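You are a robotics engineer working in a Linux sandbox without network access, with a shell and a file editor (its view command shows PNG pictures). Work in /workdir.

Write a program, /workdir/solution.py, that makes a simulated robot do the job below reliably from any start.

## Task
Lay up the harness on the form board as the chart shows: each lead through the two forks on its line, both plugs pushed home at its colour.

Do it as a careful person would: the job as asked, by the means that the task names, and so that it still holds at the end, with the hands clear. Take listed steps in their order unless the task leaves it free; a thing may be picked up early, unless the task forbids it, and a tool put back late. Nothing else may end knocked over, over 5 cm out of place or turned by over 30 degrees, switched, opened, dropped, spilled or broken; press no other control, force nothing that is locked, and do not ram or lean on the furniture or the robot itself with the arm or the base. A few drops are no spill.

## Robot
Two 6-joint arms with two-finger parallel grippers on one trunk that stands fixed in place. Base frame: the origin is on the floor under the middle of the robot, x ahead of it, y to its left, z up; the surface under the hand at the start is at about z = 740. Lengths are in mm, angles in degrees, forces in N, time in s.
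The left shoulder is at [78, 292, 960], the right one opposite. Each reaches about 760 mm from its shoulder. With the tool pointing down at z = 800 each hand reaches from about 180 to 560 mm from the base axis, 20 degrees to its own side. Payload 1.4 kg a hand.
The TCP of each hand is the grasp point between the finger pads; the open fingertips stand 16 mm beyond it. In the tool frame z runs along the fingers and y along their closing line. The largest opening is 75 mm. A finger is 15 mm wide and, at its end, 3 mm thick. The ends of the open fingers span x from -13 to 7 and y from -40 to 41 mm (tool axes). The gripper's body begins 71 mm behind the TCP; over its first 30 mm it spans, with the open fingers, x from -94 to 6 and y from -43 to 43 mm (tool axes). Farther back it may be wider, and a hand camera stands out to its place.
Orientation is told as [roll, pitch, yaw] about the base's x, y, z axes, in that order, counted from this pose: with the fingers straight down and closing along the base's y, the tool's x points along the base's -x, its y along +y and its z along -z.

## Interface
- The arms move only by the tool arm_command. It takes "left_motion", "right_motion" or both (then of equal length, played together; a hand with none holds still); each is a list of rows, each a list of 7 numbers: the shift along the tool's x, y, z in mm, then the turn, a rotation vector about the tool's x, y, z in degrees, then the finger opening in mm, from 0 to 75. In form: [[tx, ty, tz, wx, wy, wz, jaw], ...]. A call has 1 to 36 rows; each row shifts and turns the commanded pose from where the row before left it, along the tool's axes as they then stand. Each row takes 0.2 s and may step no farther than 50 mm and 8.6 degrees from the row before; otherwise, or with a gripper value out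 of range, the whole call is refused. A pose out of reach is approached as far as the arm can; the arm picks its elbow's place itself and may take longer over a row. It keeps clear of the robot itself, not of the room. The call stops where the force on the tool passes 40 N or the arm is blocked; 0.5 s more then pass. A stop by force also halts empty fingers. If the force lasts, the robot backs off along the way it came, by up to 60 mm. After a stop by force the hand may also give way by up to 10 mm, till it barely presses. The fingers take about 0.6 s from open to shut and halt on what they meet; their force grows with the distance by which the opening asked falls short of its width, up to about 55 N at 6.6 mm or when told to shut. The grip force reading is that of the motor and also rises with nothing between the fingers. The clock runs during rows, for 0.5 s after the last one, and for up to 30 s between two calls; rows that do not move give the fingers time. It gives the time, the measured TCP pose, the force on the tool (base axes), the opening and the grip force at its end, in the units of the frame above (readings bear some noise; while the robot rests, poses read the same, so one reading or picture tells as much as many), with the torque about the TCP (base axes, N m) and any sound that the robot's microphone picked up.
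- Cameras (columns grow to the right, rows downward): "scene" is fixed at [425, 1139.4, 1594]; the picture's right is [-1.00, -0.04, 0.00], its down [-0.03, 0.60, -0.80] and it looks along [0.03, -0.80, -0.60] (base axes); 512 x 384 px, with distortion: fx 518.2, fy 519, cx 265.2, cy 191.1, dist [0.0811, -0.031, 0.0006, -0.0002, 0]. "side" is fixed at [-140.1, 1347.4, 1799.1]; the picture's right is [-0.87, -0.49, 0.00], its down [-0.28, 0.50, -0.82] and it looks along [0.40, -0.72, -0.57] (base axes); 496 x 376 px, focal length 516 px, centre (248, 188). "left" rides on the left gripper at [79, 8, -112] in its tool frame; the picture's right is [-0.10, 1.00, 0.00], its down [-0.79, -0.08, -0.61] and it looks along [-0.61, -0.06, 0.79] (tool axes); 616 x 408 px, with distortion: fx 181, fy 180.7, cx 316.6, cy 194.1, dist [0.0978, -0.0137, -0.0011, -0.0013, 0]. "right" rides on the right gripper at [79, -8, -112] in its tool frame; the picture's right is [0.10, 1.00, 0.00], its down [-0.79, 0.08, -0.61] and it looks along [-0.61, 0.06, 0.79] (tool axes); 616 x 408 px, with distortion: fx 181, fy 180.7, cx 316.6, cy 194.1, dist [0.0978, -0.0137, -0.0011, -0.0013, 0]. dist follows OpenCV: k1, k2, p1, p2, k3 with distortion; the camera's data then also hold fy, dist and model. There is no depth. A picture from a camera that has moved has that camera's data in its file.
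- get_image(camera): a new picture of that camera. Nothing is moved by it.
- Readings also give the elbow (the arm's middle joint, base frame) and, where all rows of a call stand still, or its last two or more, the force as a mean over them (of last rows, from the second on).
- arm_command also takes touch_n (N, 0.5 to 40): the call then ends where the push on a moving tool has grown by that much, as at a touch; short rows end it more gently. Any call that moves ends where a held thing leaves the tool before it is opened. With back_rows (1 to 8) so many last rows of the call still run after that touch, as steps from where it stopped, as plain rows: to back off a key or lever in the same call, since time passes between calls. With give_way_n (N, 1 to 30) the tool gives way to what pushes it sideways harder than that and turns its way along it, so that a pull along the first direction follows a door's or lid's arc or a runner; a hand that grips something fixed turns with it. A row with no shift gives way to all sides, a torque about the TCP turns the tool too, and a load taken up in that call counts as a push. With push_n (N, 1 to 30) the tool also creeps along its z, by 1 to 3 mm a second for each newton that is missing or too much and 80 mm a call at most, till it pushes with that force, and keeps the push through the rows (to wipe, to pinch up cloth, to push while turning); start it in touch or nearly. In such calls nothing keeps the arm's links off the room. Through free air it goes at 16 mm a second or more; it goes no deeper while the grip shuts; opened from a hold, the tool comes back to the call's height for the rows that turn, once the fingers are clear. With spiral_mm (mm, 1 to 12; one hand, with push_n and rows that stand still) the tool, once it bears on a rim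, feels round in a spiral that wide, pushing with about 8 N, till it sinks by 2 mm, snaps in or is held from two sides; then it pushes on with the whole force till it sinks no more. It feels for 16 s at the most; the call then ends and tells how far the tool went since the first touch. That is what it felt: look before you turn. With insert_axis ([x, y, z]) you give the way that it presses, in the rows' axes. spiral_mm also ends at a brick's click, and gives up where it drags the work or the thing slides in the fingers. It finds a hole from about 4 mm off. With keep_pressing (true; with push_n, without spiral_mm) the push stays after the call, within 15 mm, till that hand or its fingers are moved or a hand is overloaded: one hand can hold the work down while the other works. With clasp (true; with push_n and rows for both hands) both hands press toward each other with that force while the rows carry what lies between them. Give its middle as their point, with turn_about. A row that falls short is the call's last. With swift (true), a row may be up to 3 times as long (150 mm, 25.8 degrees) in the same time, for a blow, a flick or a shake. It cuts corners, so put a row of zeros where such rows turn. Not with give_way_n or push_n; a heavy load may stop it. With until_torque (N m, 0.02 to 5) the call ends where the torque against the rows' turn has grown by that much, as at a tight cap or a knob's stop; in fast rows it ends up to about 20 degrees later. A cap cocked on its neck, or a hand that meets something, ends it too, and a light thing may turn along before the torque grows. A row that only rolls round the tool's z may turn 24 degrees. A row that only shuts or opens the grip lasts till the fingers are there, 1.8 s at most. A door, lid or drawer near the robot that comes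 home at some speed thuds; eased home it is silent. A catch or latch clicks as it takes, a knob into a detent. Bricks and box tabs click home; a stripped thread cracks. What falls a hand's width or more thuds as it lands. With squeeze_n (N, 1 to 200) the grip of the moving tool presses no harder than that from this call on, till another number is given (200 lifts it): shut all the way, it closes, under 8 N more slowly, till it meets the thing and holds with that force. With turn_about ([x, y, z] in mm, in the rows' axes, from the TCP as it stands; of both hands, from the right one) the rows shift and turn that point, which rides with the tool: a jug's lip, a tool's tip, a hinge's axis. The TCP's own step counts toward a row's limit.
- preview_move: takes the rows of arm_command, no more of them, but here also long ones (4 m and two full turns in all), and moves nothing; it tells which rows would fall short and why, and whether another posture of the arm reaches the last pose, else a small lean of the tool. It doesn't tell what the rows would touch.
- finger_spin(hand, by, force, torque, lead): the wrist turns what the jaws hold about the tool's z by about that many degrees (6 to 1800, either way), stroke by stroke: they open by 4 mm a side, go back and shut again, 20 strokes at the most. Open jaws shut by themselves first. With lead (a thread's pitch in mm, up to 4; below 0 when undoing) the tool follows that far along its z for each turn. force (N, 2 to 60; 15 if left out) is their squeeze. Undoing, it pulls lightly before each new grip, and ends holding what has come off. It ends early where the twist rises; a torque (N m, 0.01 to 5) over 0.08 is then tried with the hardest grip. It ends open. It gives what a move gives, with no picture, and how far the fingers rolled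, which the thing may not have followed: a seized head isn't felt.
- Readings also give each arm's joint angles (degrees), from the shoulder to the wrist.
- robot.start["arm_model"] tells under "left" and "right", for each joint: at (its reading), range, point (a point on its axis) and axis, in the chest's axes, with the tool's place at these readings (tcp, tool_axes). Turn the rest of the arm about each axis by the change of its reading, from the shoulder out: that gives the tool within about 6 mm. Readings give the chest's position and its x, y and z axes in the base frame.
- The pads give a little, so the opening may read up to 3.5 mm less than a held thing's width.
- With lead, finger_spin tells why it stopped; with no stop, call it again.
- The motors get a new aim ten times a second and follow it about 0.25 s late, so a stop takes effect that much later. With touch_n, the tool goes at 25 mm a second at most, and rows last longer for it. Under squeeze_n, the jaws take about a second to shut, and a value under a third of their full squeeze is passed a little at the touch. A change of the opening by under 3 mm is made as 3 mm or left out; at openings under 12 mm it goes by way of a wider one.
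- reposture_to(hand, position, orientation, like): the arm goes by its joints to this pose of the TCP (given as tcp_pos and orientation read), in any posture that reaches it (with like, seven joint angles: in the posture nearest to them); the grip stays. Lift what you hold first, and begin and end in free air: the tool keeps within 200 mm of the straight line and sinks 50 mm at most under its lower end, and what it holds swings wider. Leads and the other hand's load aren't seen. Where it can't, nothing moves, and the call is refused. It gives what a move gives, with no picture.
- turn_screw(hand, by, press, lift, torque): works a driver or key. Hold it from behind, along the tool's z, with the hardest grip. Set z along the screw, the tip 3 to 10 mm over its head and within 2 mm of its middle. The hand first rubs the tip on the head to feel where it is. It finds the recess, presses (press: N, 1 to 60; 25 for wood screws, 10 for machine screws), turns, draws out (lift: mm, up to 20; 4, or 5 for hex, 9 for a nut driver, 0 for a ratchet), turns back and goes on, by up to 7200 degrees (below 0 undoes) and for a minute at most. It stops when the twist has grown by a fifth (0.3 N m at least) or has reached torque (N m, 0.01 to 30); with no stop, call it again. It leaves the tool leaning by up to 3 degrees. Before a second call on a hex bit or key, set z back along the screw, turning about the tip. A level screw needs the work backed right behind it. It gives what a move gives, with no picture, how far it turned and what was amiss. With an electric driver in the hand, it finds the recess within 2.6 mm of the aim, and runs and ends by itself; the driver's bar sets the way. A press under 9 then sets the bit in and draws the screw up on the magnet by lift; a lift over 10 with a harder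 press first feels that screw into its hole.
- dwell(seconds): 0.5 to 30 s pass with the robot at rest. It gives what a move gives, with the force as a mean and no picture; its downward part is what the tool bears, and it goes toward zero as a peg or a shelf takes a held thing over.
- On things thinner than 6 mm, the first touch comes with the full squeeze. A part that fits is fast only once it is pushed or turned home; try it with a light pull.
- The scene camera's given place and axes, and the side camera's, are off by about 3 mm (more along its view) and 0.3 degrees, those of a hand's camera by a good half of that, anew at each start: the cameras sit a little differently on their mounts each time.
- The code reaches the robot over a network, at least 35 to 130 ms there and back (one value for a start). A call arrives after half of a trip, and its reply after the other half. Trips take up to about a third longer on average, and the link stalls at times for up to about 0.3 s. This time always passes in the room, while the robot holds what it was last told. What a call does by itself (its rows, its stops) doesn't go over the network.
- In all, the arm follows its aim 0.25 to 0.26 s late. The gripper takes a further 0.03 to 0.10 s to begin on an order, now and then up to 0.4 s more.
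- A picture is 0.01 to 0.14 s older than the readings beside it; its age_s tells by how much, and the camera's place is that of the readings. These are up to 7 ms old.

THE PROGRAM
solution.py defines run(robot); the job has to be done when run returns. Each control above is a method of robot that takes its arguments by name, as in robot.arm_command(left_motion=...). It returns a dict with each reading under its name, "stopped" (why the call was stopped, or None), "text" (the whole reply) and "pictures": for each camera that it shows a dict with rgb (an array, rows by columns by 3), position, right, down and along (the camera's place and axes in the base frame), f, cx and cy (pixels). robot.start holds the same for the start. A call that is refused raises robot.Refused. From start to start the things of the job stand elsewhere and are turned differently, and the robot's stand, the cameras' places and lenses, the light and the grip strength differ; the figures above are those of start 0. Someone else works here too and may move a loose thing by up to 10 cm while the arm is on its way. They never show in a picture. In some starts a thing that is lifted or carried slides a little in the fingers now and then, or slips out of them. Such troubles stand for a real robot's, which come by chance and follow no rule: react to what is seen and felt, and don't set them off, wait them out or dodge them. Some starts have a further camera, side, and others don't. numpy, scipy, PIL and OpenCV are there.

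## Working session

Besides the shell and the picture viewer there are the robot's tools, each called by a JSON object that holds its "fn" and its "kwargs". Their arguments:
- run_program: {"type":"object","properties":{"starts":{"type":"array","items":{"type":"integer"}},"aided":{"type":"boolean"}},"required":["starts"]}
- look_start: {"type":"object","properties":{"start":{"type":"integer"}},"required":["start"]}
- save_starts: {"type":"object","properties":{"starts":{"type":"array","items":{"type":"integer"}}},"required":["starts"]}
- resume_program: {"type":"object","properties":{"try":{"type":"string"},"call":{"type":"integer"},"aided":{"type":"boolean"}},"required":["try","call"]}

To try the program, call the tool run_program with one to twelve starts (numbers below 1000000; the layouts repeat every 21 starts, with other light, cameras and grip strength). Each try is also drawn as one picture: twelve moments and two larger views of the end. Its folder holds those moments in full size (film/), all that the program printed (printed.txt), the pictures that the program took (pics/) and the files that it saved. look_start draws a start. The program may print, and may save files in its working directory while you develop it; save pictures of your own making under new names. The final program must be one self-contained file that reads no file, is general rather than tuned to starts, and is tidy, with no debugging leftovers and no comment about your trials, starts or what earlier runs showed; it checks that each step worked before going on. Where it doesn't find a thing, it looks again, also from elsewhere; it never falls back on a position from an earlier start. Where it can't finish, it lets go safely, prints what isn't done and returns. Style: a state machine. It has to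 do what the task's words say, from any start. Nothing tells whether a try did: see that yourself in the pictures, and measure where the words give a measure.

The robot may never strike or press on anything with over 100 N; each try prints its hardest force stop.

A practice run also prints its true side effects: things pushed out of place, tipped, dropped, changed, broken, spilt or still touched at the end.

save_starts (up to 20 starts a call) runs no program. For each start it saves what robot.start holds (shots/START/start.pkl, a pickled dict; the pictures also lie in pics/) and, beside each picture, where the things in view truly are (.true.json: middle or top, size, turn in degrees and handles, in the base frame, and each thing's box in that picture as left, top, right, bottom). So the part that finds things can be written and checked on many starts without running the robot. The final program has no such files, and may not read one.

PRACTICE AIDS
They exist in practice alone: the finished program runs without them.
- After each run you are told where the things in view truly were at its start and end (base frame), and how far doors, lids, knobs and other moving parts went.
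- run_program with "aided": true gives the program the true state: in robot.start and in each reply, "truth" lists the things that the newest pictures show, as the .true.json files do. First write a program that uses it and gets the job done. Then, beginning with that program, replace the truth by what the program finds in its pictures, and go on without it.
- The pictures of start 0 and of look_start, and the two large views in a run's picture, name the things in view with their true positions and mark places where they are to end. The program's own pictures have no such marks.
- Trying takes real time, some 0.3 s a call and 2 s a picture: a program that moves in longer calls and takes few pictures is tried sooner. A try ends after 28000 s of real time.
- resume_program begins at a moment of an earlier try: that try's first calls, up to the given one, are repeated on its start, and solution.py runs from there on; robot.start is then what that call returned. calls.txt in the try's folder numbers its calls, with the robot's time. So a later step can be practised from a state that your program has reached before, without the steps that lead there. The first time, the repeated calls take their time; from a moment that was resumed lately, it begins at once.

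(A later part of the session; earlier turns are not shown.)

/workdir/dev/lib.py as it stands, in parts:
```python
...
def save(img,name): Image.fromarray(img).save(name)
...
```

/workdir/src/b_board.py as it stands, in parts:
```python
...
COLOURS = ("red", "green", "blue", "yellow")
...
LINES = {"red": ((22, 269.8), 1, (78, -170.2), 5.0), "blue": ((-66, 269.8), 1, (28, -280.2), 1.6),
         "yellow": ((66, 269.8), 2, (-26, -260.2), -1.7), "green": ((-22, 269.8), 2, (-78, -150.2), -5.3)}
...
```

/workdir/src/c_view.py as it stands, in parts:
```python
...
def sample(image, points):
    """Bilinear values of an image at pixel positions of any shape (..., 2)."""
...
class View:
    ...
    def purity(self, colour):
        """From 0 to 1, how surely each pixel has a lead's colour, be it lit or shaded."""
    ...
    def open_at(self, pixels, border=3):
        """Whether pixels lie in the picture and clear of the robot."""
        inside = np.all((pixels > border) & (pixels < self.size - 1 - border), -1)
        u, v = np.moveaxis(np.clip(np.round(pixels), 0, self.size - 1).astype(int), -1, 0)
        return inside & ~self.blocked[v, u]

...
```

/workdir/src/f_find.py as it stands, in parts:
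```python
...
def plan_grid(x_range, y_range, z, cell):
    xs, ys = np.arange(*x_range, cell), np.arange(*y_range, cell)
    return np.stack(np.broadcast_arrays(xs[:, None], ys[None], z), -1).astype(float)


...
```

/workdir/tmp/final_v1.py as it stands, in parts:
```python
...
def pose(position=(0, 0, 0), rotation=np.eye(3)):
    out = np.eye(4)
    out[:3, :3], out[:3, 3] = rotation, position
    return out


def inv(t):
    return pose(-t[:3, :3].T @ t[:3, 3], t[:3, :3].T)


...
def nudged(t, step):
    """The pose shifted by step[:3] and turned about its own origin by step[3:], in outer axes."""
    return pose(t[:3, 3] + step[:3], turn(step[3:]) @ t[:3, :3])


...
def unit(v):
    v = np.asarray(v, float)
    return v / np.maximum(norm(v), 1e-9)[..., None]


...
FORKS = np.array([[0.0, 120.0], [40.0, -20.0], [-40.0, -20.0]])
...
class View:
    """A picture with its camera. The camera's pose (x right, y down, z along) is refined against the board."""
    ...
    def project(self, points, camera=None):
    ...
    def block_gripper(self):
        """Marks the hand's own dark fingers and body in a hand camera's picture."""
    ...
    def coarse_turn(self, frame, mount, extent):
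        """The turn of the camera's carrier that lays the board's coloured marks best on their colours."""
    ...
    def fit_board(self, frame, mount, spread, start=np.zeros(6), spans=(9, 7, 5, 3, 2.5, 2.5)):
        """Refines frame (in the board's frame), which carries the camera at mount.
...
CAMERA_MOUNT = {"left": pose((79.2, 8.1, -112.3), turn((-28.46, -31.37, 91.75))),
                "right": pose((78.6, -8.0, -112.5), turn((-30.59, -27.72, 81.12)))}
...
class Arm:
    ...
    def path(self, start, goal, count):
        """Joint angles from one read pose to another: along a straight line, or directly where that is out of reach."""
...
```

{"fn": "run_program", "kwargs": {"starts": [20,63,64,65,66,67,68,69,70,71,72,73]}}

```text
start 20: the program ran to its end; ended at 672 s after 475 calls; force stops 0; side effects: none; picture: runs/050_start20/film.png
truly, at the start (base frame, mm): red lead middle [402.0, 231.0, 743.0]; red plug middle [439.0, 474.0, 747.0], turned -11.0 degrees; red plug middle [371.0, -12.0, 747.0], turned 173.0 degrees; blue lead middle [726.0, -62.0, 743.0]; blue plug middle [770.0, 243.0, 747.0], turned -8.0 degrees; blue plug middle [681.0, -366.0, 747.0], turned 172.0 degrees; yellow lead middle [782.0, 76.0, 743.0]; yellow plug middle [799.0, 373.0, 747.0], turned -3.0 degrees; yellow plug middle [765.0, -220.0, 747.0], turned 177.0 degrees; green lead middle [389.0, -139.0, 743.0]; green plug middle [382.0, 97.0, 752.0], turned 3.0 degrees; green plug middle [395.0, -374.0, 747.0], turned -179.0 degrees
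truly, at the end (base frame, mm): red lead middle [543.0, 95.0, 761.0]; red plug middle [552.0, 308.0, 772.0], turned 0.0 degrees; red plug middle [608.0, -108.0, 772.0], turned 180.0 degrees; blue lead middle [530.0, 47.0, 762.0]; blue plug middle [464.0, 308.0, 772.0], turned 0.0 degrees; blue plug middle [558.0, -218.0, 772.0], turned -180.0 degrees; yellow lead middle [509.0, 69.0, 764.0]; yellow plug middle [596.0, 308.0, 772.0], turned -1.0 degrees; yellow plug middle [504.0, -198.0, 772.0], turned 180.0 degrees; green lead middle [509.0, 101.0, 760.0]; green plug middle [508.0, 308.0, 772.0], turned 0.0 degrees; green plug middle [452.0, -88.0, 772.0], turned -179.0 degrees

start 63: the program ran to its end; ended at 763 s after 602 calls; force stops 0; side effects: none; picture: runs/050_start63/film.png
truly, at the start (base frame, mm): red lead middle [383.0, 181.0, 743.0]; red plug middle [416.0, 424.0, 747.0], turned -8.0 degrees; red plug middle [350.0, -61.0, 747.0], turned 172.0 degrees; blue lead middle [689.0, -54.0, 743.0]; blue plug middle [744.0, 248.0, 747.0], turned -9.0 degrees; blue plug middle [648.0, -358.0, 747.0], turned 170.0 degrees; yellow lead middle [694.0, 65.0, 743.0]; yellow plug middle [698.0, 355.0, 747.0], turned -10.0 degrees; yellow plug middle [715.0, -224.0, 747.0], turned 167.0 degrees; green lead middle [379.0, -75.0, 743.0]; green plug middle [396.0, 160.0, 747.0], turned -4.0 degrees; green plug middle [361.0, -309.0, 747.0], turned 176.0 degrees
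truly, at the end (base frame, mm): red lead middle [543.0, 95.0, 762.0]; red plug middle [552.0, 308.0, 772.0], turned 0.0 degrees; red plug middle [608.0, -108.0, 773.0], turned -179.0 degrees; blue lead middle [545.0, 58.0, 763.0]; blue plug middle [464.0, 308.0, 772.0], turned 0.0 degrees; blue plug middle [558.0, -218.0, 773.0], turned -180.0 degrees; yellow lead middle [517.0, 72.0, 764.0]; yellow plug middle [596.0, 308.0, 771.0], turned 0.0 degrees; yellow plug middle [504.0, -198.0, 772.0], turned -180.0 degrees; green lead middle [508.0, 101.0, 760.0]; green plug middle [508.0, 308.0, 772.0], turned 0.0 degrees; green plug middle [451.0, -88.0, 772.0], turned -179.0 degrees

start 64: the program ran to its end; ended at 724 s after 502 calls; force stops 1, the hardest at 40 N; side effects: none; picture: runs/050_start64/film.png
truly, at the start (base frame, mm): red lead middle [360.0, 209.0, 743.0]; red plug middle [366.0, 454.0, 747.0], turned -1.0 degrees; red plug middle [354.0, -36.0, 747.0], turned 179.0 degrees; blue lead middle [660.0, -74.0, 743.0]; blue plug middle [661.0, 233.0, 747.0], turned 0.0 degrees; blue plug middle [658.0, -381.0, 747.0], turned 180.0 degrees; yellow lead middle [749.0, 187.0, 743.0]; yellow plug middle [784.0, 482.0, 747.0], turned -7.0 degrees; yellow plug middle [713.0, -108.0, 747.0], turned 173.0 degrees; green lead middle [393.0, -187.0, 743.0]; green plug middle [384.0, 48.0, 747.0], turned 2.0 degrees; green plug middle [402.0, -422.0, 747.0], turned -178.0 degrees
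truly, at the end (base frame, mm): red lead middle [543.0, 95.0, 760.0]; red plug middle [552.0, 308.0, 772.0], turned 0.0 degrees; red plug middle [608.0, -107.0, 773.0], turned -180.0 degrees; blue lead middle [539.0, 53.0, 762.0]; blue plug middle [464.0, 308.0, 772.0], turned 0.0 degrees; blue plug middle [557.0, -217.0, 773.0], turned -178.0 degrees; yellow lead middle [512.0, 42.0, 767.0]; yellow plug middle [596.0, 308.0, 772.0], turned 0.0 degrees; yellow plug middle [504.0, -198.0, 773.0], turned 179.0 degrees; green lead middle [504.0, 90.0, 762.0]; green plug middle [508.0, 308.0, 772.0], turned 1.0 degrees; green plug middle [452.0, -88.0, 772.0], turned 179.0 degrees

start 65: the program ran to its end; ended at 659 s after 492 calls; force stops 0; side effects: none; picture: runs/050_start65/film.png
truly, at the start (base frame, mm): red lead middle [374.0, 177.0, 743.0]; red plug middle [395.0, 421.0, 747.0], turned -5.0 degrees; red plug middle [353.0, -67.0, 747.0], turned 175.0 degrees; blue lead middle [719.0, -2.0, 743.0]; blue plug middle [671.0, 300.0, 747.0], turned 9.0 degrees; blue plug middle [749.0, -307.0, 747.0], turned -172.0 degrees; yellow lead middle [700.0, 225.0, 743.0]; yellow plug middle [688.0, 521.0, 747.0], turned 1.0 degrees; yellow plug middle [699.0, -71.0, 747.0], turned -179.0 degrees; green lead middle [401.0, -130.0, 743.0]; green plug middle [398.0, 106.0, 747.0], turned 1.0 degrees; green plug middle [404.0, -365.0, 747.0], turned -179.0 degrees
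truly, at the end (base frame, mm): red lead middle [543.0, 95.0, 760.0]; red plug middle [552.0, 308.0, 772.0], turned 0.0 degrees; red plug middle [608.0, -108.0, 773.0], turned -179.0 degrees; blue lead middle [544.0, 57.0, 762.0]; blue plug middle [464.0, 308.0, 772.0], turned 0.0 degrees; blue plug middle [558.0, -218.0, 773.0], turned -180.0 degrees; yellow lead middle [510.0, 69.0, 766.0]; yellow plug middle [596.0, 308.0, 773.0], turned -1.0 degrees; yellow plug middle [504.0, -198.0, 772.0], turned 180.0 degrees; green lead middle [509.0, 101.0, 762.0]; green plug middle [508.0, 308.0, 772.0], turned 0.0 degrees; green plug middle [452.0, -88.0, 772.0], turned -180.0 degrees

start 66: the program ran to its end; ended at 1327 s after 979 calls; force stops 2, the hardest at 50 N; side effects: none; picture: runs/050_start66/film.png
truly, at the start (base frame, mm): red lead middle [370.0, 97.0, 743.0]; red plug middle [380.0, 342.0, 747.0], turned -2.0 degrees; red plug middle [360.0, -148.0, 747.0], turned 178.0 degrees; blue lead middle [733.0, -159.0, 743.0]; blue plug middle [768.0, 145.0, 747.0], turned -6.0 degrees; blue plug middle [688.0, -460.0, 747.0], turned 177.0 degrees; yellow lead middle [690.0, 5.0, 743.0]; yellow plug middle [666.0, 299.0, 747.0], turned 7.0 degrees; yellow plug middle [765.0, -273.0, 748.0], turned -146.0 degrees; green lead middle [389.0, -286.0, 743.0]; green plug middle [385.0, -50.0, 747.0], turned 1.0 degrees; green plug middle [392.0, -521.0, 747.0], turned -179.0 degrees
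truly, at the end (base frame, mm): red lead middle [543.0, -55.0, 760.0]; red plug middle [552.0, 158.0, 772.0], turned 0.0 degrees; red plug middle [608.0, -258.0, 772.0], turned 180.0 degrees; blue lead middle [542.0, -93.0, 765.0]; blue plug middle [464.0, 158.0, 772.0], turned 0.0 degrees; blue plug middle [557.0, -368.0, 772.0], turned -178.0 degrees; yellow lead middle [512.0, -80.0, 763.0]; yellow plug middle [596.0, 157.0, 772.0], turned 1.0 degrees; yellow plug middle [504.0, -348.0, 772.0], turned 180.0 degrees; green lead middle [508.0, -49.0, 762.0]; green plug middle [507.0, 158.0, 772.0], turned -2.0 degrees; green plug middle [452.0, -238.0, 772.0], turned -180.0 degrees

start 67: the program ran to its end; ended at 632 s after 447 calls; force stops 0; side effects: none; picture: runs/050_start67/film.png
truly, at the start (base frame, mm): red lead middle [358.0, 186.0, 743.0]; red plug middle [367.0, 431.0, 747.0], turned -2.0 degrees; red plug middle [349.0, -59.0, 747.0], turned 178.0 degrees; blue lead middle [738.0, -118.0, 743.0]; blue plug middle [743.0, 185.0, 747.0], turned 8.0 degrees; blue plug middle [730.0, -423.0, 747.0], turned -178.0 degrees; yellow lead middle [731.0, 8.0, 744.0]; yellow plug middle [684.0, 299.0, 747.0], turned 8.0 degrees; yellow plug middle [763.0, -282.0, 747.0], turned 171.0 degrees; green lead middle [401.0, -250.0, 743.0]; green plug middle [397.0, -15.0, 747.0], turned 1.0 degrees; green plug middle [404.0, -485.0, 747.0], turned -179.0 degrees
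truly, at the end (base frame, mm): red lead middle [544.0, -5.0, 760.0]; red plug middle [552.0, 208.0, 772.0], turned 0.0 degrees; red plug middle [608.0, -208.0, 772.0], turned 180.0 degrees; blue lead middle [538.0, -48.0, 764.0]; blue plug middle [464.0, 208.0, 772.0], turned 0.0 degrees; blue plug middle [558.0, -318.0, 773.0], turned -180.0 degrees; yellow lead middle [510.0, -31.0, 763.0]; yellow plug middle [596.0, 208.0, 772.0], turned -1.0 degrees; yellow plug middle [504.0, -298.0, 772.0], turned -180.0 degrees; green lead middle [503.0, -10.0, 761.0]; green plug middle [508.0, 208.0, 772.0], turned 0.0 degrees; green plug middle [452.0, -188.0, 772.0], turned -180.0 degrees

start 68: the program ran to its end; ended at 703 s after 471 calls; force stops 0; side effects: none; picture: runs/050_start68/film.png
truly, at the start (base frame, mm): red lead middle [374.0, 105.0, 743.0]; red plug middle [384.0, 350.0, 747.0], turned -2.0 degrees; red plug middle [364.0, -140.0, 747.0], turned 178.0 degrees; blue lead middle [718.0, -138.0, 743.0]; blue plug middle [738.0, 168.0, 747.0], turned 0.0 degrees; blue plug middle [699.0, -444.0, 747.0], turned 176.0 degrees; yellow lead middle [737.0, 90.0, 744.0]; yellow plug middle [721.0, 381.0, 747.0], turned -4.0 degrees; yellow plug middle [740.0, -194.0, 747.0], turned 156.0 degrees; green lead middle [373.0, -282.0, 743.0]; green plug middle [390.0, -47.0, 747.0], turned -4.0 degrees; green plug middle [356.0, -516.0, 747.0], turned 176.0 degrees
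truly, at the end (base frame, mm): red lead middle [543.0, -54.0, 760.0]; red plug middle [552.0, 158.0, 772.0], turned 1.0 degrees; red plug middle [608.0, -258.0, 772.0], turned 180.0 degrees; blue lead middle [537.0, -99.0, 764.0]; blue plug middle [464.0, 158.0, 772.0], turned 0.0 degrees; blue plug middle [558.0, -368.0, 773.0], turned -180.0 degrees; yellow lead middle [502.0, -100.0, 764.0]; yellow plug middle [595.0, 157.0, 772.0], turned -2.0 degrees; yellow plug middle [504.0, -348.0, 772.0], turned 180.0 degrees; green lead middle [508.0, -50.0, 763.0]; green plug middle [508.0, 158.0, 772.0], turned 0.0 degrees; green plug middle [452.0, -238.0, 773.0], turned -179.0 degrees

start 69: the program ran to its end; ended at 582 s after 425 calls; force stops 0; side effects: none; picture: runs/050_start69/film.png
truly, at the start (base frame, mm): red lead middle [355.0, 114.0, 743.0]; red plug middle [351.0, 359.0, 747.0], turned 1.0 degrees; red plug middle [359.0, -131.0, 747.0], turned -179.0 degrees; blue lead middle [703.0, -48.0, 743.0]; blue plug middle [729.0, 258.0, 747.0], turned -5.0 degrees; blue plug middle [678.0, -354.0, 747.0], turned 175.0 degrees; yellow lead middle [745.0, 137.0, 743.0]; yellow plug middle [740.0, 434.0, 747.0], turned 1.0 degrees; yellow plug middle [749.0, -160.0, 747.0], turned -179.0 degrees; green lead middle [387.0, -196.0, 743.0]; green plug middle [395.0, 39.0, 747.0], turned -2.0 degrees; green plug middle [380.0, -431.0, 747.0], turned 178.0 degrees
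truly, at the end (base frame, mm): red lead middle [544.0, 45.0, 760.0]; red plug middle [552.0, 258.0, 772.0], turned 0.0 degrees; red plug middle [608.0, -158.0, 772.0], turned 180.0 degrees; blue lead middle [544.0, 7.0, 762.0]; blue plug middle [464.0, 258.0, 772.0], turned 0.0 degrees; blue plug middle [558.0, -268.0, 773.0], turned -180.0 degrees; yellow lead middle [512.0, 20.0, 765.0]; yellow plug middle [596.0, 258.0, 773.0], turned -1.0 degrees; yellow plug middle [504.0, -248.0, 772.0], turned 180.0 degrees; green lead middle [509.0, 51.0, 762.0]; green plug middle [508.0, 258.0, 772.0], turned 0.0 degrees; green plug middle [452.0, -138.0, 772.0], turned -180.0 degrees

start 70: the program ran to its end; ended at 685 s after 490 calls; force stops 0; side effects: none; picture: runs/050_start70/film.png
truly, at the start (base frame, mm): red lead middle [383.0, 303.0, 743.0]; red plug middle [414.0, 546.0, 747.0], turned -7.0 degrees; red plug middle [352.0, 60.0, 747.0], turned 173.0 degrees; blue lead middle [747.0, -28.0, 743.0]; blue plug middle [714.0, 277.0, 747.0], turned 3.0 degrees; blue plug middle [769.0, -333.0, 747.0], turned -175.0 degrees; yellow lead middle [726.0, 192.0, 744.0]; yellow plug middle [769.0, 482.0, 747.0], turned 0.0 degrees; yellow plug middle [696.0, -94.0, 747.0], turned -165.0 degrees; green lead middle [377.0, -171.0, 743.0]; green plug middle [392.0, 64.0, 747.0], turned -4.0 degrees; green plug middle [362.0, -405.0, 747.0], turned 176.0 degrees
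truly, at the end (base frame, mm): red lead middle [543.0, 95.0, 760.0]; red plug middle [552.0, 307.0, 772.0], turned 0.0 degrees; red plug middle [608.0, -108.0, 772.0], turned -179.0 degrees; blue lead middle [542.0, 55.0, 764.0]; blue plug middle [464.0, 308.0, 772.0], turned 0.0 degrees; blue plug middle [558.0, -218.0, 772.0], turned -180.0 degrees; yellow lead middle [503.0, 55.0, 767.0]; yellow plug middle [596.0, 308.0, 773.0], turned -1.0 degrees; yellow plug middle [504.0, -198.0, 772.0], turned 180.0 degrees; green lead middle [504.0, 90.0, 763.0]; green plug middle [508.0, 308.0, 772.0], turned 0.0 degrees; green plug middle [452.0, -88.0, 772.0], turned -180.0 degrees

start 71: the program ran to its end; ended at 604 s after 434 calls; force stops 0; side effects: none; picture: runs/050_start71/film.png
truly, at the start (base frame, mm): red lead middle [362.0, 79.0, 743.0]; red plug middle [354.0, 324.0, 747.0], turned 2.0 degrees; red plug middle [370.0, -166.0, 747.0], turned -178.0 degrees; blue lead middle [659.0, -195.0, 743.0]; blue plug middle [668.0, 112.0, 747.0], turned -2.0 degrees; blue plug middle [649.0, -502.0, 747.0], turned 178.0 degrees; yellow lead middle [744.0, 15.0, 743.0]; yellow plug middle [793.0, 308.0, 747.0], turned -9.0 degrees; yellow plug middle [696.0, -279.0, 747.0], turned 171.0 degrees; green lead middle [391.0, -138.0, 743.0]; green plug middle [389.0, 98.0, 747.0], turned 1.0 degrees; green plug middle [394.0, -373.0, 747.0], turned -179.0 degrees
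truly, at the end (base frame, mm): red lead middle [544.0, 45.0, 760.0]; red plug middle [552.0, 258.0, 772.0], turned 0.0 degrees; red plug middle [608.0, -158.0, 772.0], turned -180.0 degrees; blue lead middle [540.0, 4.0, 762.0]; blue plug middle [464.0, 258.0, 772.0], turned 0.0 degrees; blue plug middle [558.0, -268.0, 773.0], turned -180.0 degrees; yellow lead middle [510.0, 20.0, 764.0]; yellow plug middle [596.0, 258.0, 772.0], turned 1.0 degrees; yellow plug middle [504.0, -248.0, 772.0], turned -180.0 degrees; green lead middle [504.0, 40.0, 762.0]; green plug middle [508.0, 258.0, 772.0], turned 0.0 degrees; green plug middle [452.0, -138.0, 772.0], turned -180.0 degrees

start 72: the program ran to its end; ended at 603 s after 440 calls; force stops 0; side effects: none; picture: runs/050_start72/film.png
truly, at the start (base frame, mm): red lead middle [365.0, 224.0, 743.0]; red plug middle [378.0, 469.0, 747.0], turned -3.0 degrees; red plug middle [352.0, -20.0, 747.0], turned 177.0 degrees; blue lead middle [649.0, -125.0, 743.0]; blue plug middle [667.0, 182.0, 747.0], turned -3.0 degrees; blue plug middle [632.0, -432.0, 747.0], turned 177.0 degrees; yellow lead middle [707.0, 115.0, 743.0]; yellow plug middle [698.0, 412.0, 747.0], turned 2.0 degrees; yellow plug middle [716.0, -182.0, 747.0], turned -178.0 degrees; green lead middle [373.0, -90.0, 743.0]; green plug middle [390.0, 145.0, 747.0], turned -4.0 degrees; green plug middle [357.0, -325.0, 747.0], turned 176.0 degrees
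truly, at the end (base frame, mm): red lead middle [544.0, 45.0, 760.0]; red plug middle [552.0, 257.0, 772.0], turned 0.0 degrees; red plug middle [608.0, -158.0, 773.0], turned -180.0 degrees; blue lead middle [545.0, 8.0, 762.0]; blue plug middle [464.0, 258.0, 772.0], turned 0.0 degrees; blue plug middle [558.0, -268.0, 773.0], turned -180.0 degrees; yellow lead middle [509.0, 10.0, 769.0]; yellow plug middle [596.0, 258.0, 772.0], turned 1.0 degrees; yellow plug middle [504.0, -248.0, 772.0], turned -180.0 degrees; green lead middle [509.0, 51.0, 762.0]; green plug middle [508.0, 258.0, 772.0], turned 0.0 degrees; green plug middle [452.0, -138.0, 772.0], turned -180.0 degrees

start 73: the program ran to its end; ended at 619 s after 461 calls; force stops 0; side effects: none; picture: runs/050_start73/film.png
truly, at the start (base frame, mm): red lead middle [363.0, 188.0, 743.0]; red plug middle [352.0, 432.0, 747.0], turned 2.0 degrees; red plug middle [373.0, -57.0, 747.0], turned -178.0 degrees; blue lead middle [725.0, -45.0, 743.0]; blue plug middle [721.0, 263.0, 747.0], turned 1.0 degrees; blue plug middle [729.0, -352.0, 747.0], turned -179.0 degrees; yellow lead middle [698.0, 155.0, 743.0]; yellow plug middle [708.0, 452.0, 747.0], turned -2.0 degrees; yellow plug middle [689.0, -142.0, 747.0], turned 178.0 degrees; green lead middle [404.0, -172.0, 743.0]; green plug middle [386.0, 62.0, 747.0], turned 4.0 degrees; green plug middle [422.0, -407.0, 747.0], turned -176.0 degrees
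truly, at the end (base frame, mm): red lead middle [543.0, 45.0, 760.0]; red plug middle [552.0, 258.0, 772.0], turned 0.0 degrees; red plug middle [608.0, -158.0, 773.0], turned -179.0 degrees; blue lead middle [539.0, 3.0, 764.0]; blue plug middle [464.0, 258.0, 772.0], turned 0.0 degrees; blue plug middle [558.0, -268.0, 773.0], turned -180.0 degrees; yellow lead middle [512.0, 20.0, 764.0]; yellow plug middle [596.0, 258.0, 772.0], turned 1.0 degrees; yellow plug middle [504.0, -248.0, 772.0], turned 180.0 degrees; green lead middle [503.0, 40.0, 762.0]; green plug middle [508.0, 258.0, 772.0], turned 0.0 degrees; green plug middle [452.0, -138.0, 772.0], turned -180.0 degrees
```

```bash
cd /workdir; for r in runs/050_*; do echo $r $(cat $r/printed.txt); done; ls runs/050_start72 runs/050_start72/film; ls runs/050_start72/pics | tail -30 | tr '\n' ' '; tail -32 runs/050_start72/calls.txt | cut -c1-140; cat runs/050_start72/pics/$(ls runs/050_start72/pics | grep json | tail -1) | head -c 900
```

```text
runs/050_start20
runs/050_start63
runs/050_start64
runs/050_start65
runs/050_start66
runs/050_start67
runs/050_start68
runs/050_start69
runs/050_start70
runs/050_start71
runs/050_start72
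runs/050_start73
runs/050_start72:
calls.txt
film
film.png
pics
printed.txt
solution.py

runs/050_start72/film:
00_0s.png
01_26s.png
02_56s.png
03_82s.png
04_122s.png
05_152s.png
06_206s.png
07_261s.png
08_354s.png
09_420s.png
10_548s.png
11_603s.png
446_right.json 446_right.png 454_left.json 454_left.png 456_right.json 456_right.png 459_left.json 459_left.png 461_left.json 461_left.png 463_left.json 463_left.png 465_left.json 465_left.png 469_left.json 469_left.png 471_right.json 471_right.png 473_left.json 473_left.png 475_right.json 475_right.png 477_left.json 477_left.png 479_right.json 479_right.png 481_left.json 481_left.png 483_right.json 483_right.png 409 555.8 s arm_command
410 555.8 s get_image
411 557.4 s arm_command
412 557.5 s get_image
413 560.6 s arm_command
414 563.0 s arm_command
415 563.1 s get_image
416 565.2 s arm_command
417 565.3 s get_image
418 567.6 s arm_command
419 567.7 s get_image
420 569.8 s arm_command
421 569.9 s get_image
422 574.2 s arm_command
423 577.6 s arm_command
424 577.7 s get_image
425 581.5 s arm_command
426 581.5 s get_image
427 583.9 s arm_command
428 584.0 s get_image
429 586.3 s arm_command
430 586.4 s get_image
431 588.8 s arm_command
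432 588.9 s get_image
433 591.4 s arm_command
434 591.5 s get_image
435 594.3 s arm_command
436 594.4 s get_image
437 596.5 s arm_command
438 596.6 s get_image
439 600.3 s arm_command
440 603.3 s arm_command
{"position": [514.7, -310.4, 937.3], "right": [-0.9923, -0.1232, 0.0163], "down": [-0.0838, 0.7602, 0.6443], "along": [-0.0917, 0.6379, -0.7647], "f": 181.0, "cx": 316.6, "cy": 194.1, "fy": 180.7, "dist": [0.0978, -0.0137, -0.0011, -0.0013, 0], "model": "radial", "age_s": 0.031}
```

```bash
cd /workdir; cat > dev/verify.py <<'EOF'
import sys,glob,json,os
exec(open('/workdir/tmp/final_v1.py').read())
from PIL import Image, ImageDraw
def load(p):
    d=json.load(open(p[:-4]+'.json')); d['rgb']=np.array(Image.open(p).convert('RGB')); return d
def survey(run):
    fs=sorted(glob.glob(f'/workdir/runs/{run}/pics/*.png'),key=lambda f:int(os.path.basename(f).split('_')[0]))
    sides=''.join(os.path.basename(f).split('_')[1][0] for f in fs)
    i=sides.rfind('rllll')
    return fs[i+1:i+5]
def placed(p,mount=CAMERA_MOUNT['left'],ys=(50,0,-50,-100)):
    d=load(p); v=View(d); v.raw=d['rgb']; v.block_gripper(); best=None
    for y in ys:
        B=pose((530,y,752)); fr=inv(B)@v.camera@inv(mount)
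        st=np.r_[0,0,0,v.coarse_turn(fr,mount,6)]
        s,_,fit,shown=v.fit_board(fr,mount,(12,12,12,5,5,5),st)
        if best is None or fit>best[0]: best=fit,nudged(fr,s)@mount,y
    v.camera=best[1]; return v,best[2]
def rect(v,c,W=150,half=42):
    e=v.camera[:3,3]; f=unit(c-e); r=unit(np.cross(f,Z)); u=np.cross(r,f)
    g=np.linspace(-half,half,W); P=c+g[None,:,None]*r-g[:,None,None]*u
    uv=v.project(P).astype(np.float32)
    return cv2.remap(v.raw,uv,None,cv2.INTER_CUBIC)
rows=[]
for run in sys.argv[1:]:
    V=[];ys=(50,0,-50,-100)
    for p in survey(run):
        v,y=placed(p,ys=ys); V.append(v)
        ys=(y,)
    row=[rect(V[k],np.r_[FORKS[f],22],210) for f,ks in ((0,(0,1)),(1,(1,2)),(2,(0,3))) for k in ks]
    im=Image.fromarray(np.hstack(row)); ImageDraw.Draw(im).text((2,2),run,fill=(255,0,255)); rows.append(np.array(im))
Image.fromarray(np.vstack(rows)).save('/workdir/tmp/v.png')
EOF
python3 dev/verify.py 050_start20 050_start63 050_start64 050_start65 050_start66 050_start67
```

```text
(no output)
```

View /workdir/tmp/v.png

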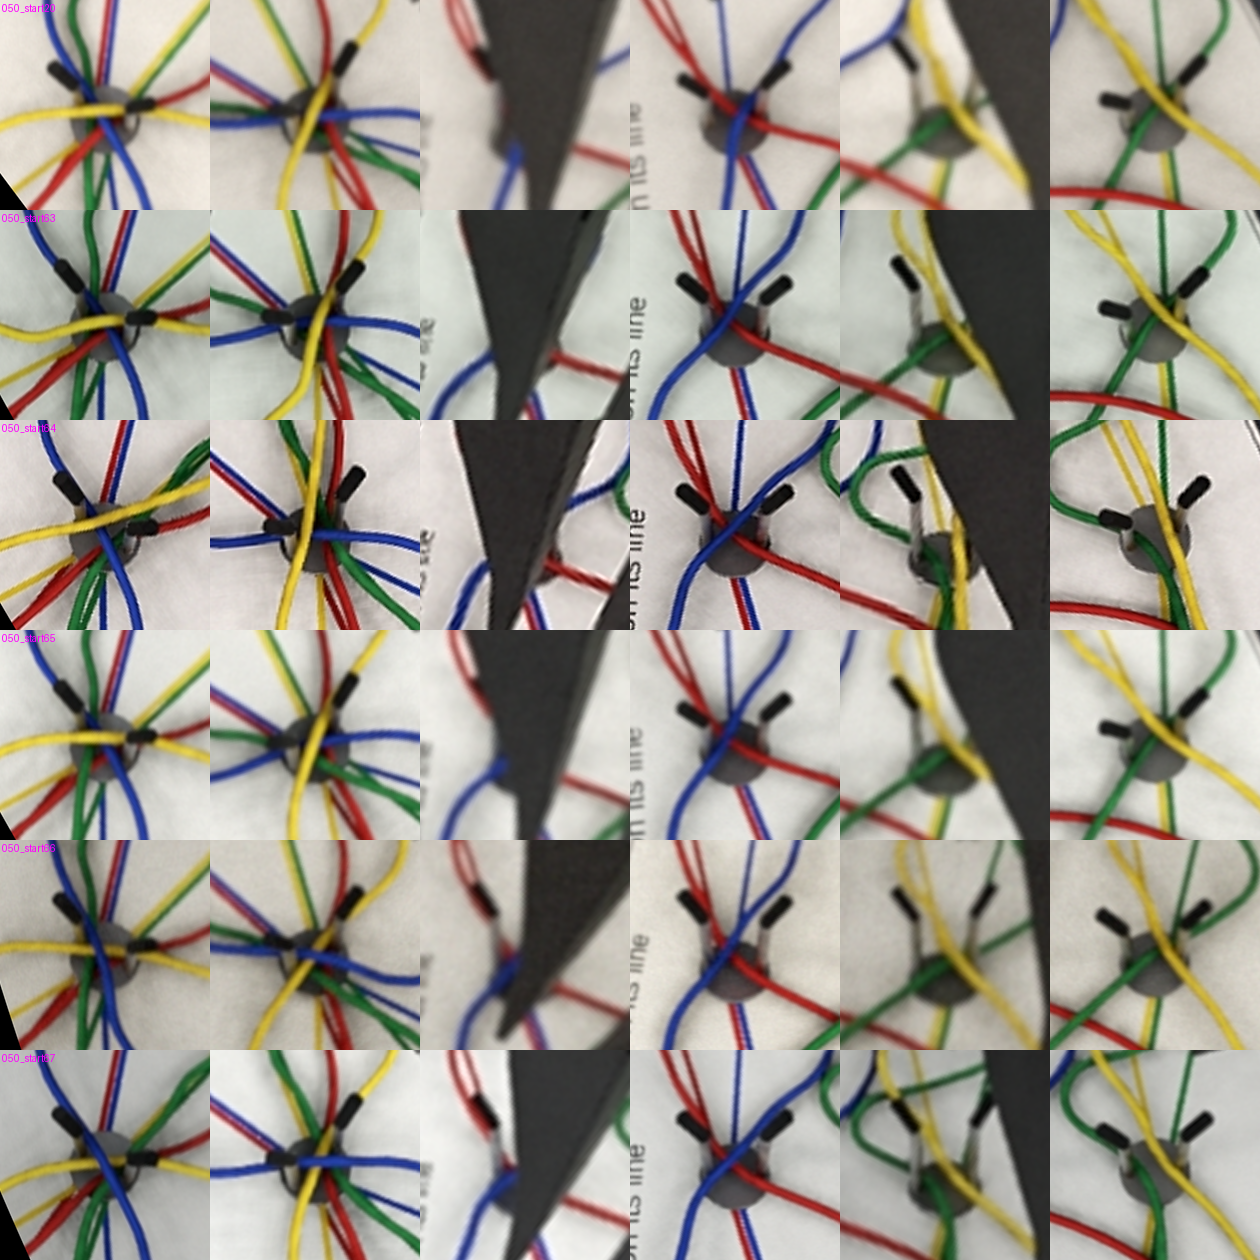

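```bash
cd /workdir; sed -i 's/(1,(1,2)),(2,(0,3))/(1,(2,3)),(2,(2,3))/' dev/verify.py; python3 dev/verify.py 050_start68 050_start69 050_start70 050_start71 050_start72 050_start73
```

```text
(no output)
```

View /workdir/tmp/v.png

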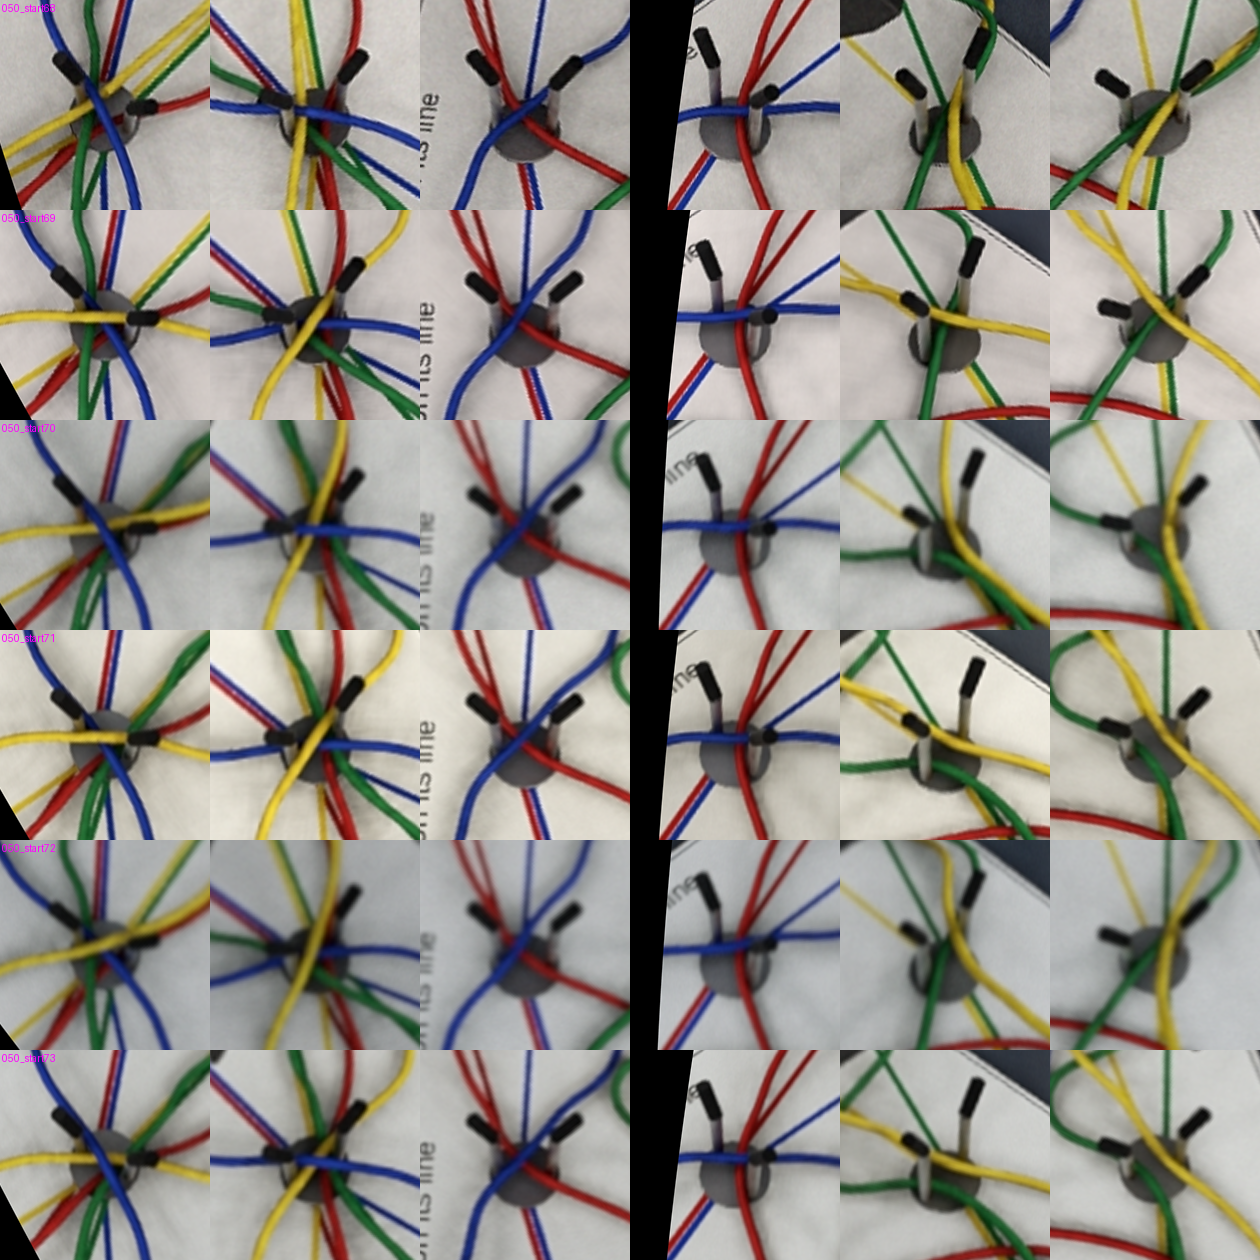

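```bash
cd /workdir; cat > dev/verify2.py <<'EOF'
import sys
runs=sys.argv[1:]; sys.argv=sys.argv[:1]
src=open('/workdir/dev/verify.py').read().split('rows=[]')[0]; exec(src)
def where(views,colour,fork):
    places = plan_grid((-70, 71), (2, 80), 0, 2.0)[..., [0, 2, 1]].reshape(-1, 3)
    ways = unit([(x, 1, z) for x in (-1.2, -0.8, -0.4, 0, 0.4, 0.8, 1.2) for z in (-0.4, 0, 0.4)])
    st, worth = ways[:, None] * np.arange(0, 16, 4.0)[:, None], 0
    for side in (-1, 1):
        points = np.r_[fork, 0] + places[:, None, None] + side * st
        total, count = 0, 0
        for view in views:
            px = view.project(points); seen = view.open_at(px)
            total, count = total + np.sum(seen * sample(view.purity(colour), px), -1), count + np.sum(seen, -1)
        worth = worth + (total / np.maximum(count, 10)).max(1) / 2
    i=worth.argmax(); return f"{worth[i]:.2f}@{places[i,0]:.0f},{places[i,2]:.0f}" if worth[i]>0.55 else 'covered'
for run in runs:
    V=[];ys=(50,0,-50,-100)
    for p in survey(run):
        v,y=placed(p,ys=ys); V.append(v); ys=(y,)
    print(run[4:],' | '.join(c[0]+' '+' '.join(where(V,c,FORKS[f]) for f in (0,LINES[c][1])) for c in COLOURS))
EOF
python3 dev/verify2.py $(cd runs; ls -d 050_*)
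```

```text
start20 r covered 0.73@-8,4 | g covered 0.84@6,6 | b covered 0.78@-2,12 | y 0.77@4,6 1.00@-10,8
start63 r covered 0.92@-6,2 | g covered 0.96@8,2 | b covered 1.00@4,10 | y 0.76@2,4 1.00@-10,2
start64 r covered 0.87@-6,2 | g covered 0.78@6,4 | b covered 0.98@10,6 | y 0.80@2,26 1.00@-6,12
start65 r covered 0.92@-6,2 | g covered 0.86@6,6 | b covered 1.00@8,8 | y 0.80@4,8 1.00@-8,8
start66 r covered 1.00@-8,2 | g covered 0.97@8,4 | b 0.72@4,18 1.00@6,6 | y 0.60@10,2 1.00@-8,6
start67 r covered 0.90@-6,2 | g covered 0.89@4,2 | b 0.69@2,12 0.99@10,4 | y 0.55@-4,18 1.00@-8,4
start68 r covered 0.94@-8,2 | g covered 0.78@10,2 | b 0.75@0,8 1.00@10,6 | y 0.70@8,12 0.98@-2,10
start69 r covered 0.94@-6,2 | g covered 0.89@6,4 | b covered 1.00@8,6 | y 0.79@4,8 1.00@-10,4
start70 r covered 0.89@-8,2 | g covered 0.78@4,2 | b 0.74@-2,6 0.99@8,8 | y 0.65@6,6 1.00@-8,2
start71 r covered 0.88@-6,2 | g covered 0.85@4,2 | b covered 1.00@10,6 | y 0.77@4,8 1.00@-10,4
start72 r covered 0.93@-6,2 | g covered 0.85@8,2 | b covered 1.00@6,10 | y 0.80@-2,34 0.97@-4,20
start73 r covered 0.89@-6,2 | g covered 0.81@4,2 | b 0.75@0,10 0.99@10,6 | y covered 1.00@-6,6
```

View /workdir/runs/050_start66/film.png

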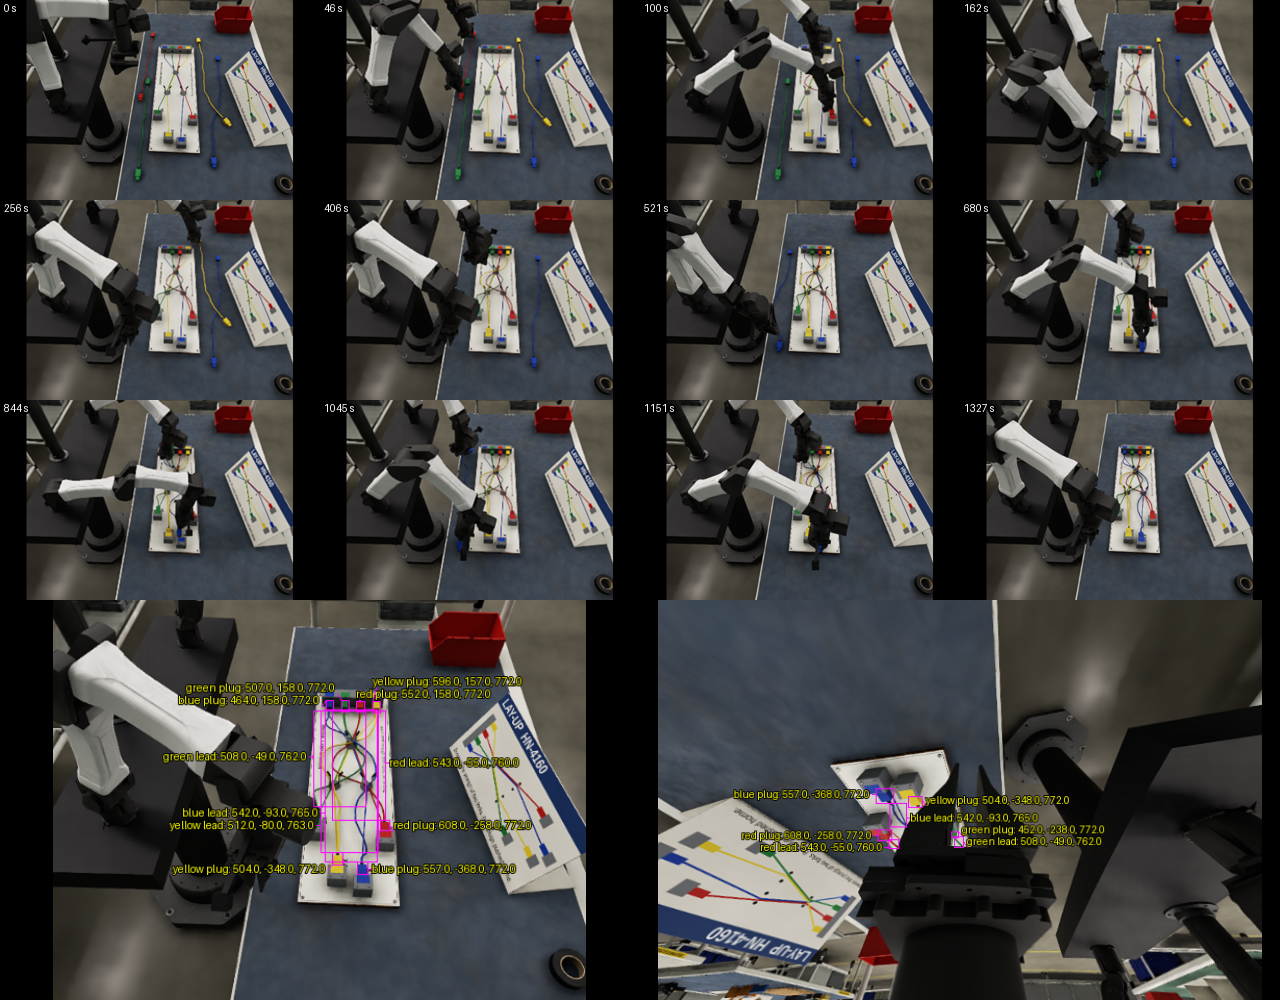

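```bash
cd /workdir; for s in 20 63 64 65 66 67 68 69 70 71 72 73; do echo $s $(awk 'NF>4' runs/050_start$s/calls.txt | head -5); echo "  scene pics:" $(ls runs/050_start$s/pics | grep 'scene.png' | cut -d_ -f1 | tr '\n' ' '); echo "  reposture:" $(grep repost runs/050_start$s/calls.txt | cut -d' ' -f1 | tr '\n' ' '); done; head -3 runs/050_start66/calls.txt
```

```text
20
  scene pics: 000 027 121 127 217 262 284 365 417
  reposture: 1 2 153 171 174 222 223 233 235 311 314 356 361 363 420 443
63
  scene pics: 000 027 123 218 328 334
  reposture: 1 2 151 173 176 275 278 380 474 518 567
64
  scene pics: 000 027 212 294 401 441
  reposture: 1 2 116 117 165 168 342 345 441 469 472
65
  scene pics: 000 029 128 220 374 428
  reposture: 1 2 72 93 96 319 322 431 454
66
  scene pics: 000 026 134 215 357 417 903 910 925 941
  reposture: 1 2 74 96 100 287 305 360 362 489 534 770 771 962 965
67
  scene pics: 000 026 120 208 264 350
  reposture: 1 2 67 85 88 275 296 414 417
68
  scene pics: 000 026 125 226 256 334 390
  reposture: 1 2 65 89 92 179 182 264 281 333 335 437 440
69
  scene pics: 000 026 123 209 333
  reposture: 1 2 68 88 91 279 282 372 393
70
  scene pics: 000 027 187 274 398
  reposture: 1 2 125 143 146 324 341 456 459
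71
  scene pics: 000 027 123 213 338 382
  reposture: 1 2 68 88 91 284 287 383 402
72
  scene pics: 000 027 138 144 235 351
  reposture: 1 2 76 100 103 296 299 387 408
73
  scene pics: 000 026 143 230 368
  reposture: 1 2 77 105 108 294 313 427 430
1 1.6 s reposture_to
2 2.4 s reposture_to
3 4.6 s arm_command
```

```bash
cd /workdir; cat > dev/um.py <<'EOF'
import sys,glob,os,json,numpy as np
from PIL import Image,ImageDraw
run,side,a,b,step=sys.argv[1],sys.argv[2],*map(int,sys.argv[3:6])
crop=eval(sys.argv[6]) if len(sys.argv)>6 else (236,110,396,230)
fs=[f for f in sorted(glob.glob(f'/workdir/runs/{run}/pics/*_{side}.png'),key=lambda f:int(os.path.basename(f).split('_')[0])) if a<=int(os.path.basename(f).split('_')[0])<=b][::step]
W=210;H=int(W*(crop[3]-crop[1])/(crop[2]-crop[0]));C=6
M=Image.new('RGB',(W*C,H*((len(fs)+C-1)//C)))
for i,f in enumerate(fs):
    im=Image.open(f).convert('RGB').crop(crop).resize((W,H),Image.BICUBIC); ImageDraw.Draw(im).text((2,2),os.path.basename(f)[:-4],fill=(255,0,255)); M.paste(im,(W*(i%C),H*(i//C)))
M.save('/workdir/tmp/m.png'); print(len(fs))
EOF
python3 - <<'EOF'
import glob,os
fs=sorted(glob.glob('/workdir/runs/050_start66/pics/*.png'),key=lambda f:int(os.path.basename(f).split('_')[0]))
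out=[];last=None
for f in fs:
    n,s=os.path.basename(f)[:-4].split('_')
    if int(n)<480: continue
    if s==last: out[-1][2]=n; out[-1][3]+=1
    else: out.append([s,n,n,1]); last=s
print(' '.join(f"{s[0]}{a}-{b}({k})" if k>1 else f"{s[0]}{a}" for s,a,b,k in out))
EOF
python3 dev/um.py 050_start66 right 540 900 4
```

```text
l480-484(4) r485-486(2) l488 r489 l491 r492-493(2) l495-509(4) r510 l512 r513 l518-579(31) r582-615(18) l616-628(7) r629 l631-632(2) r633 l635 r636 l638 r642 l647-655(3) r658-664(2) l666 r667-668(2) l670 r671 l675-686(7) r689-736(25) l737-746(6) r747 l749 r750 l752 r753 l755 r759 l764-772(3) r775-782(2) l784 r785 l787 r788 l792-821(15) r822 l826 r827-828(2) l830 r831 l833-846(4) r847 l849 r850-864(4) l866 r867 l869 r870 l881 r883 l887-896(5) r898 l900 r902 s903 s904 l905-906(2) r907 s910 s911 l912 r913 l915-922(3) r924 s925 s926 r927 l932-937(3) s941 s942 l943 r944 l946-953(3) r955-963(3) l965 r966 l968 r969 l974-991(9) r993-1013(11) l1020 r1023 l1026-1032(4)
19
```

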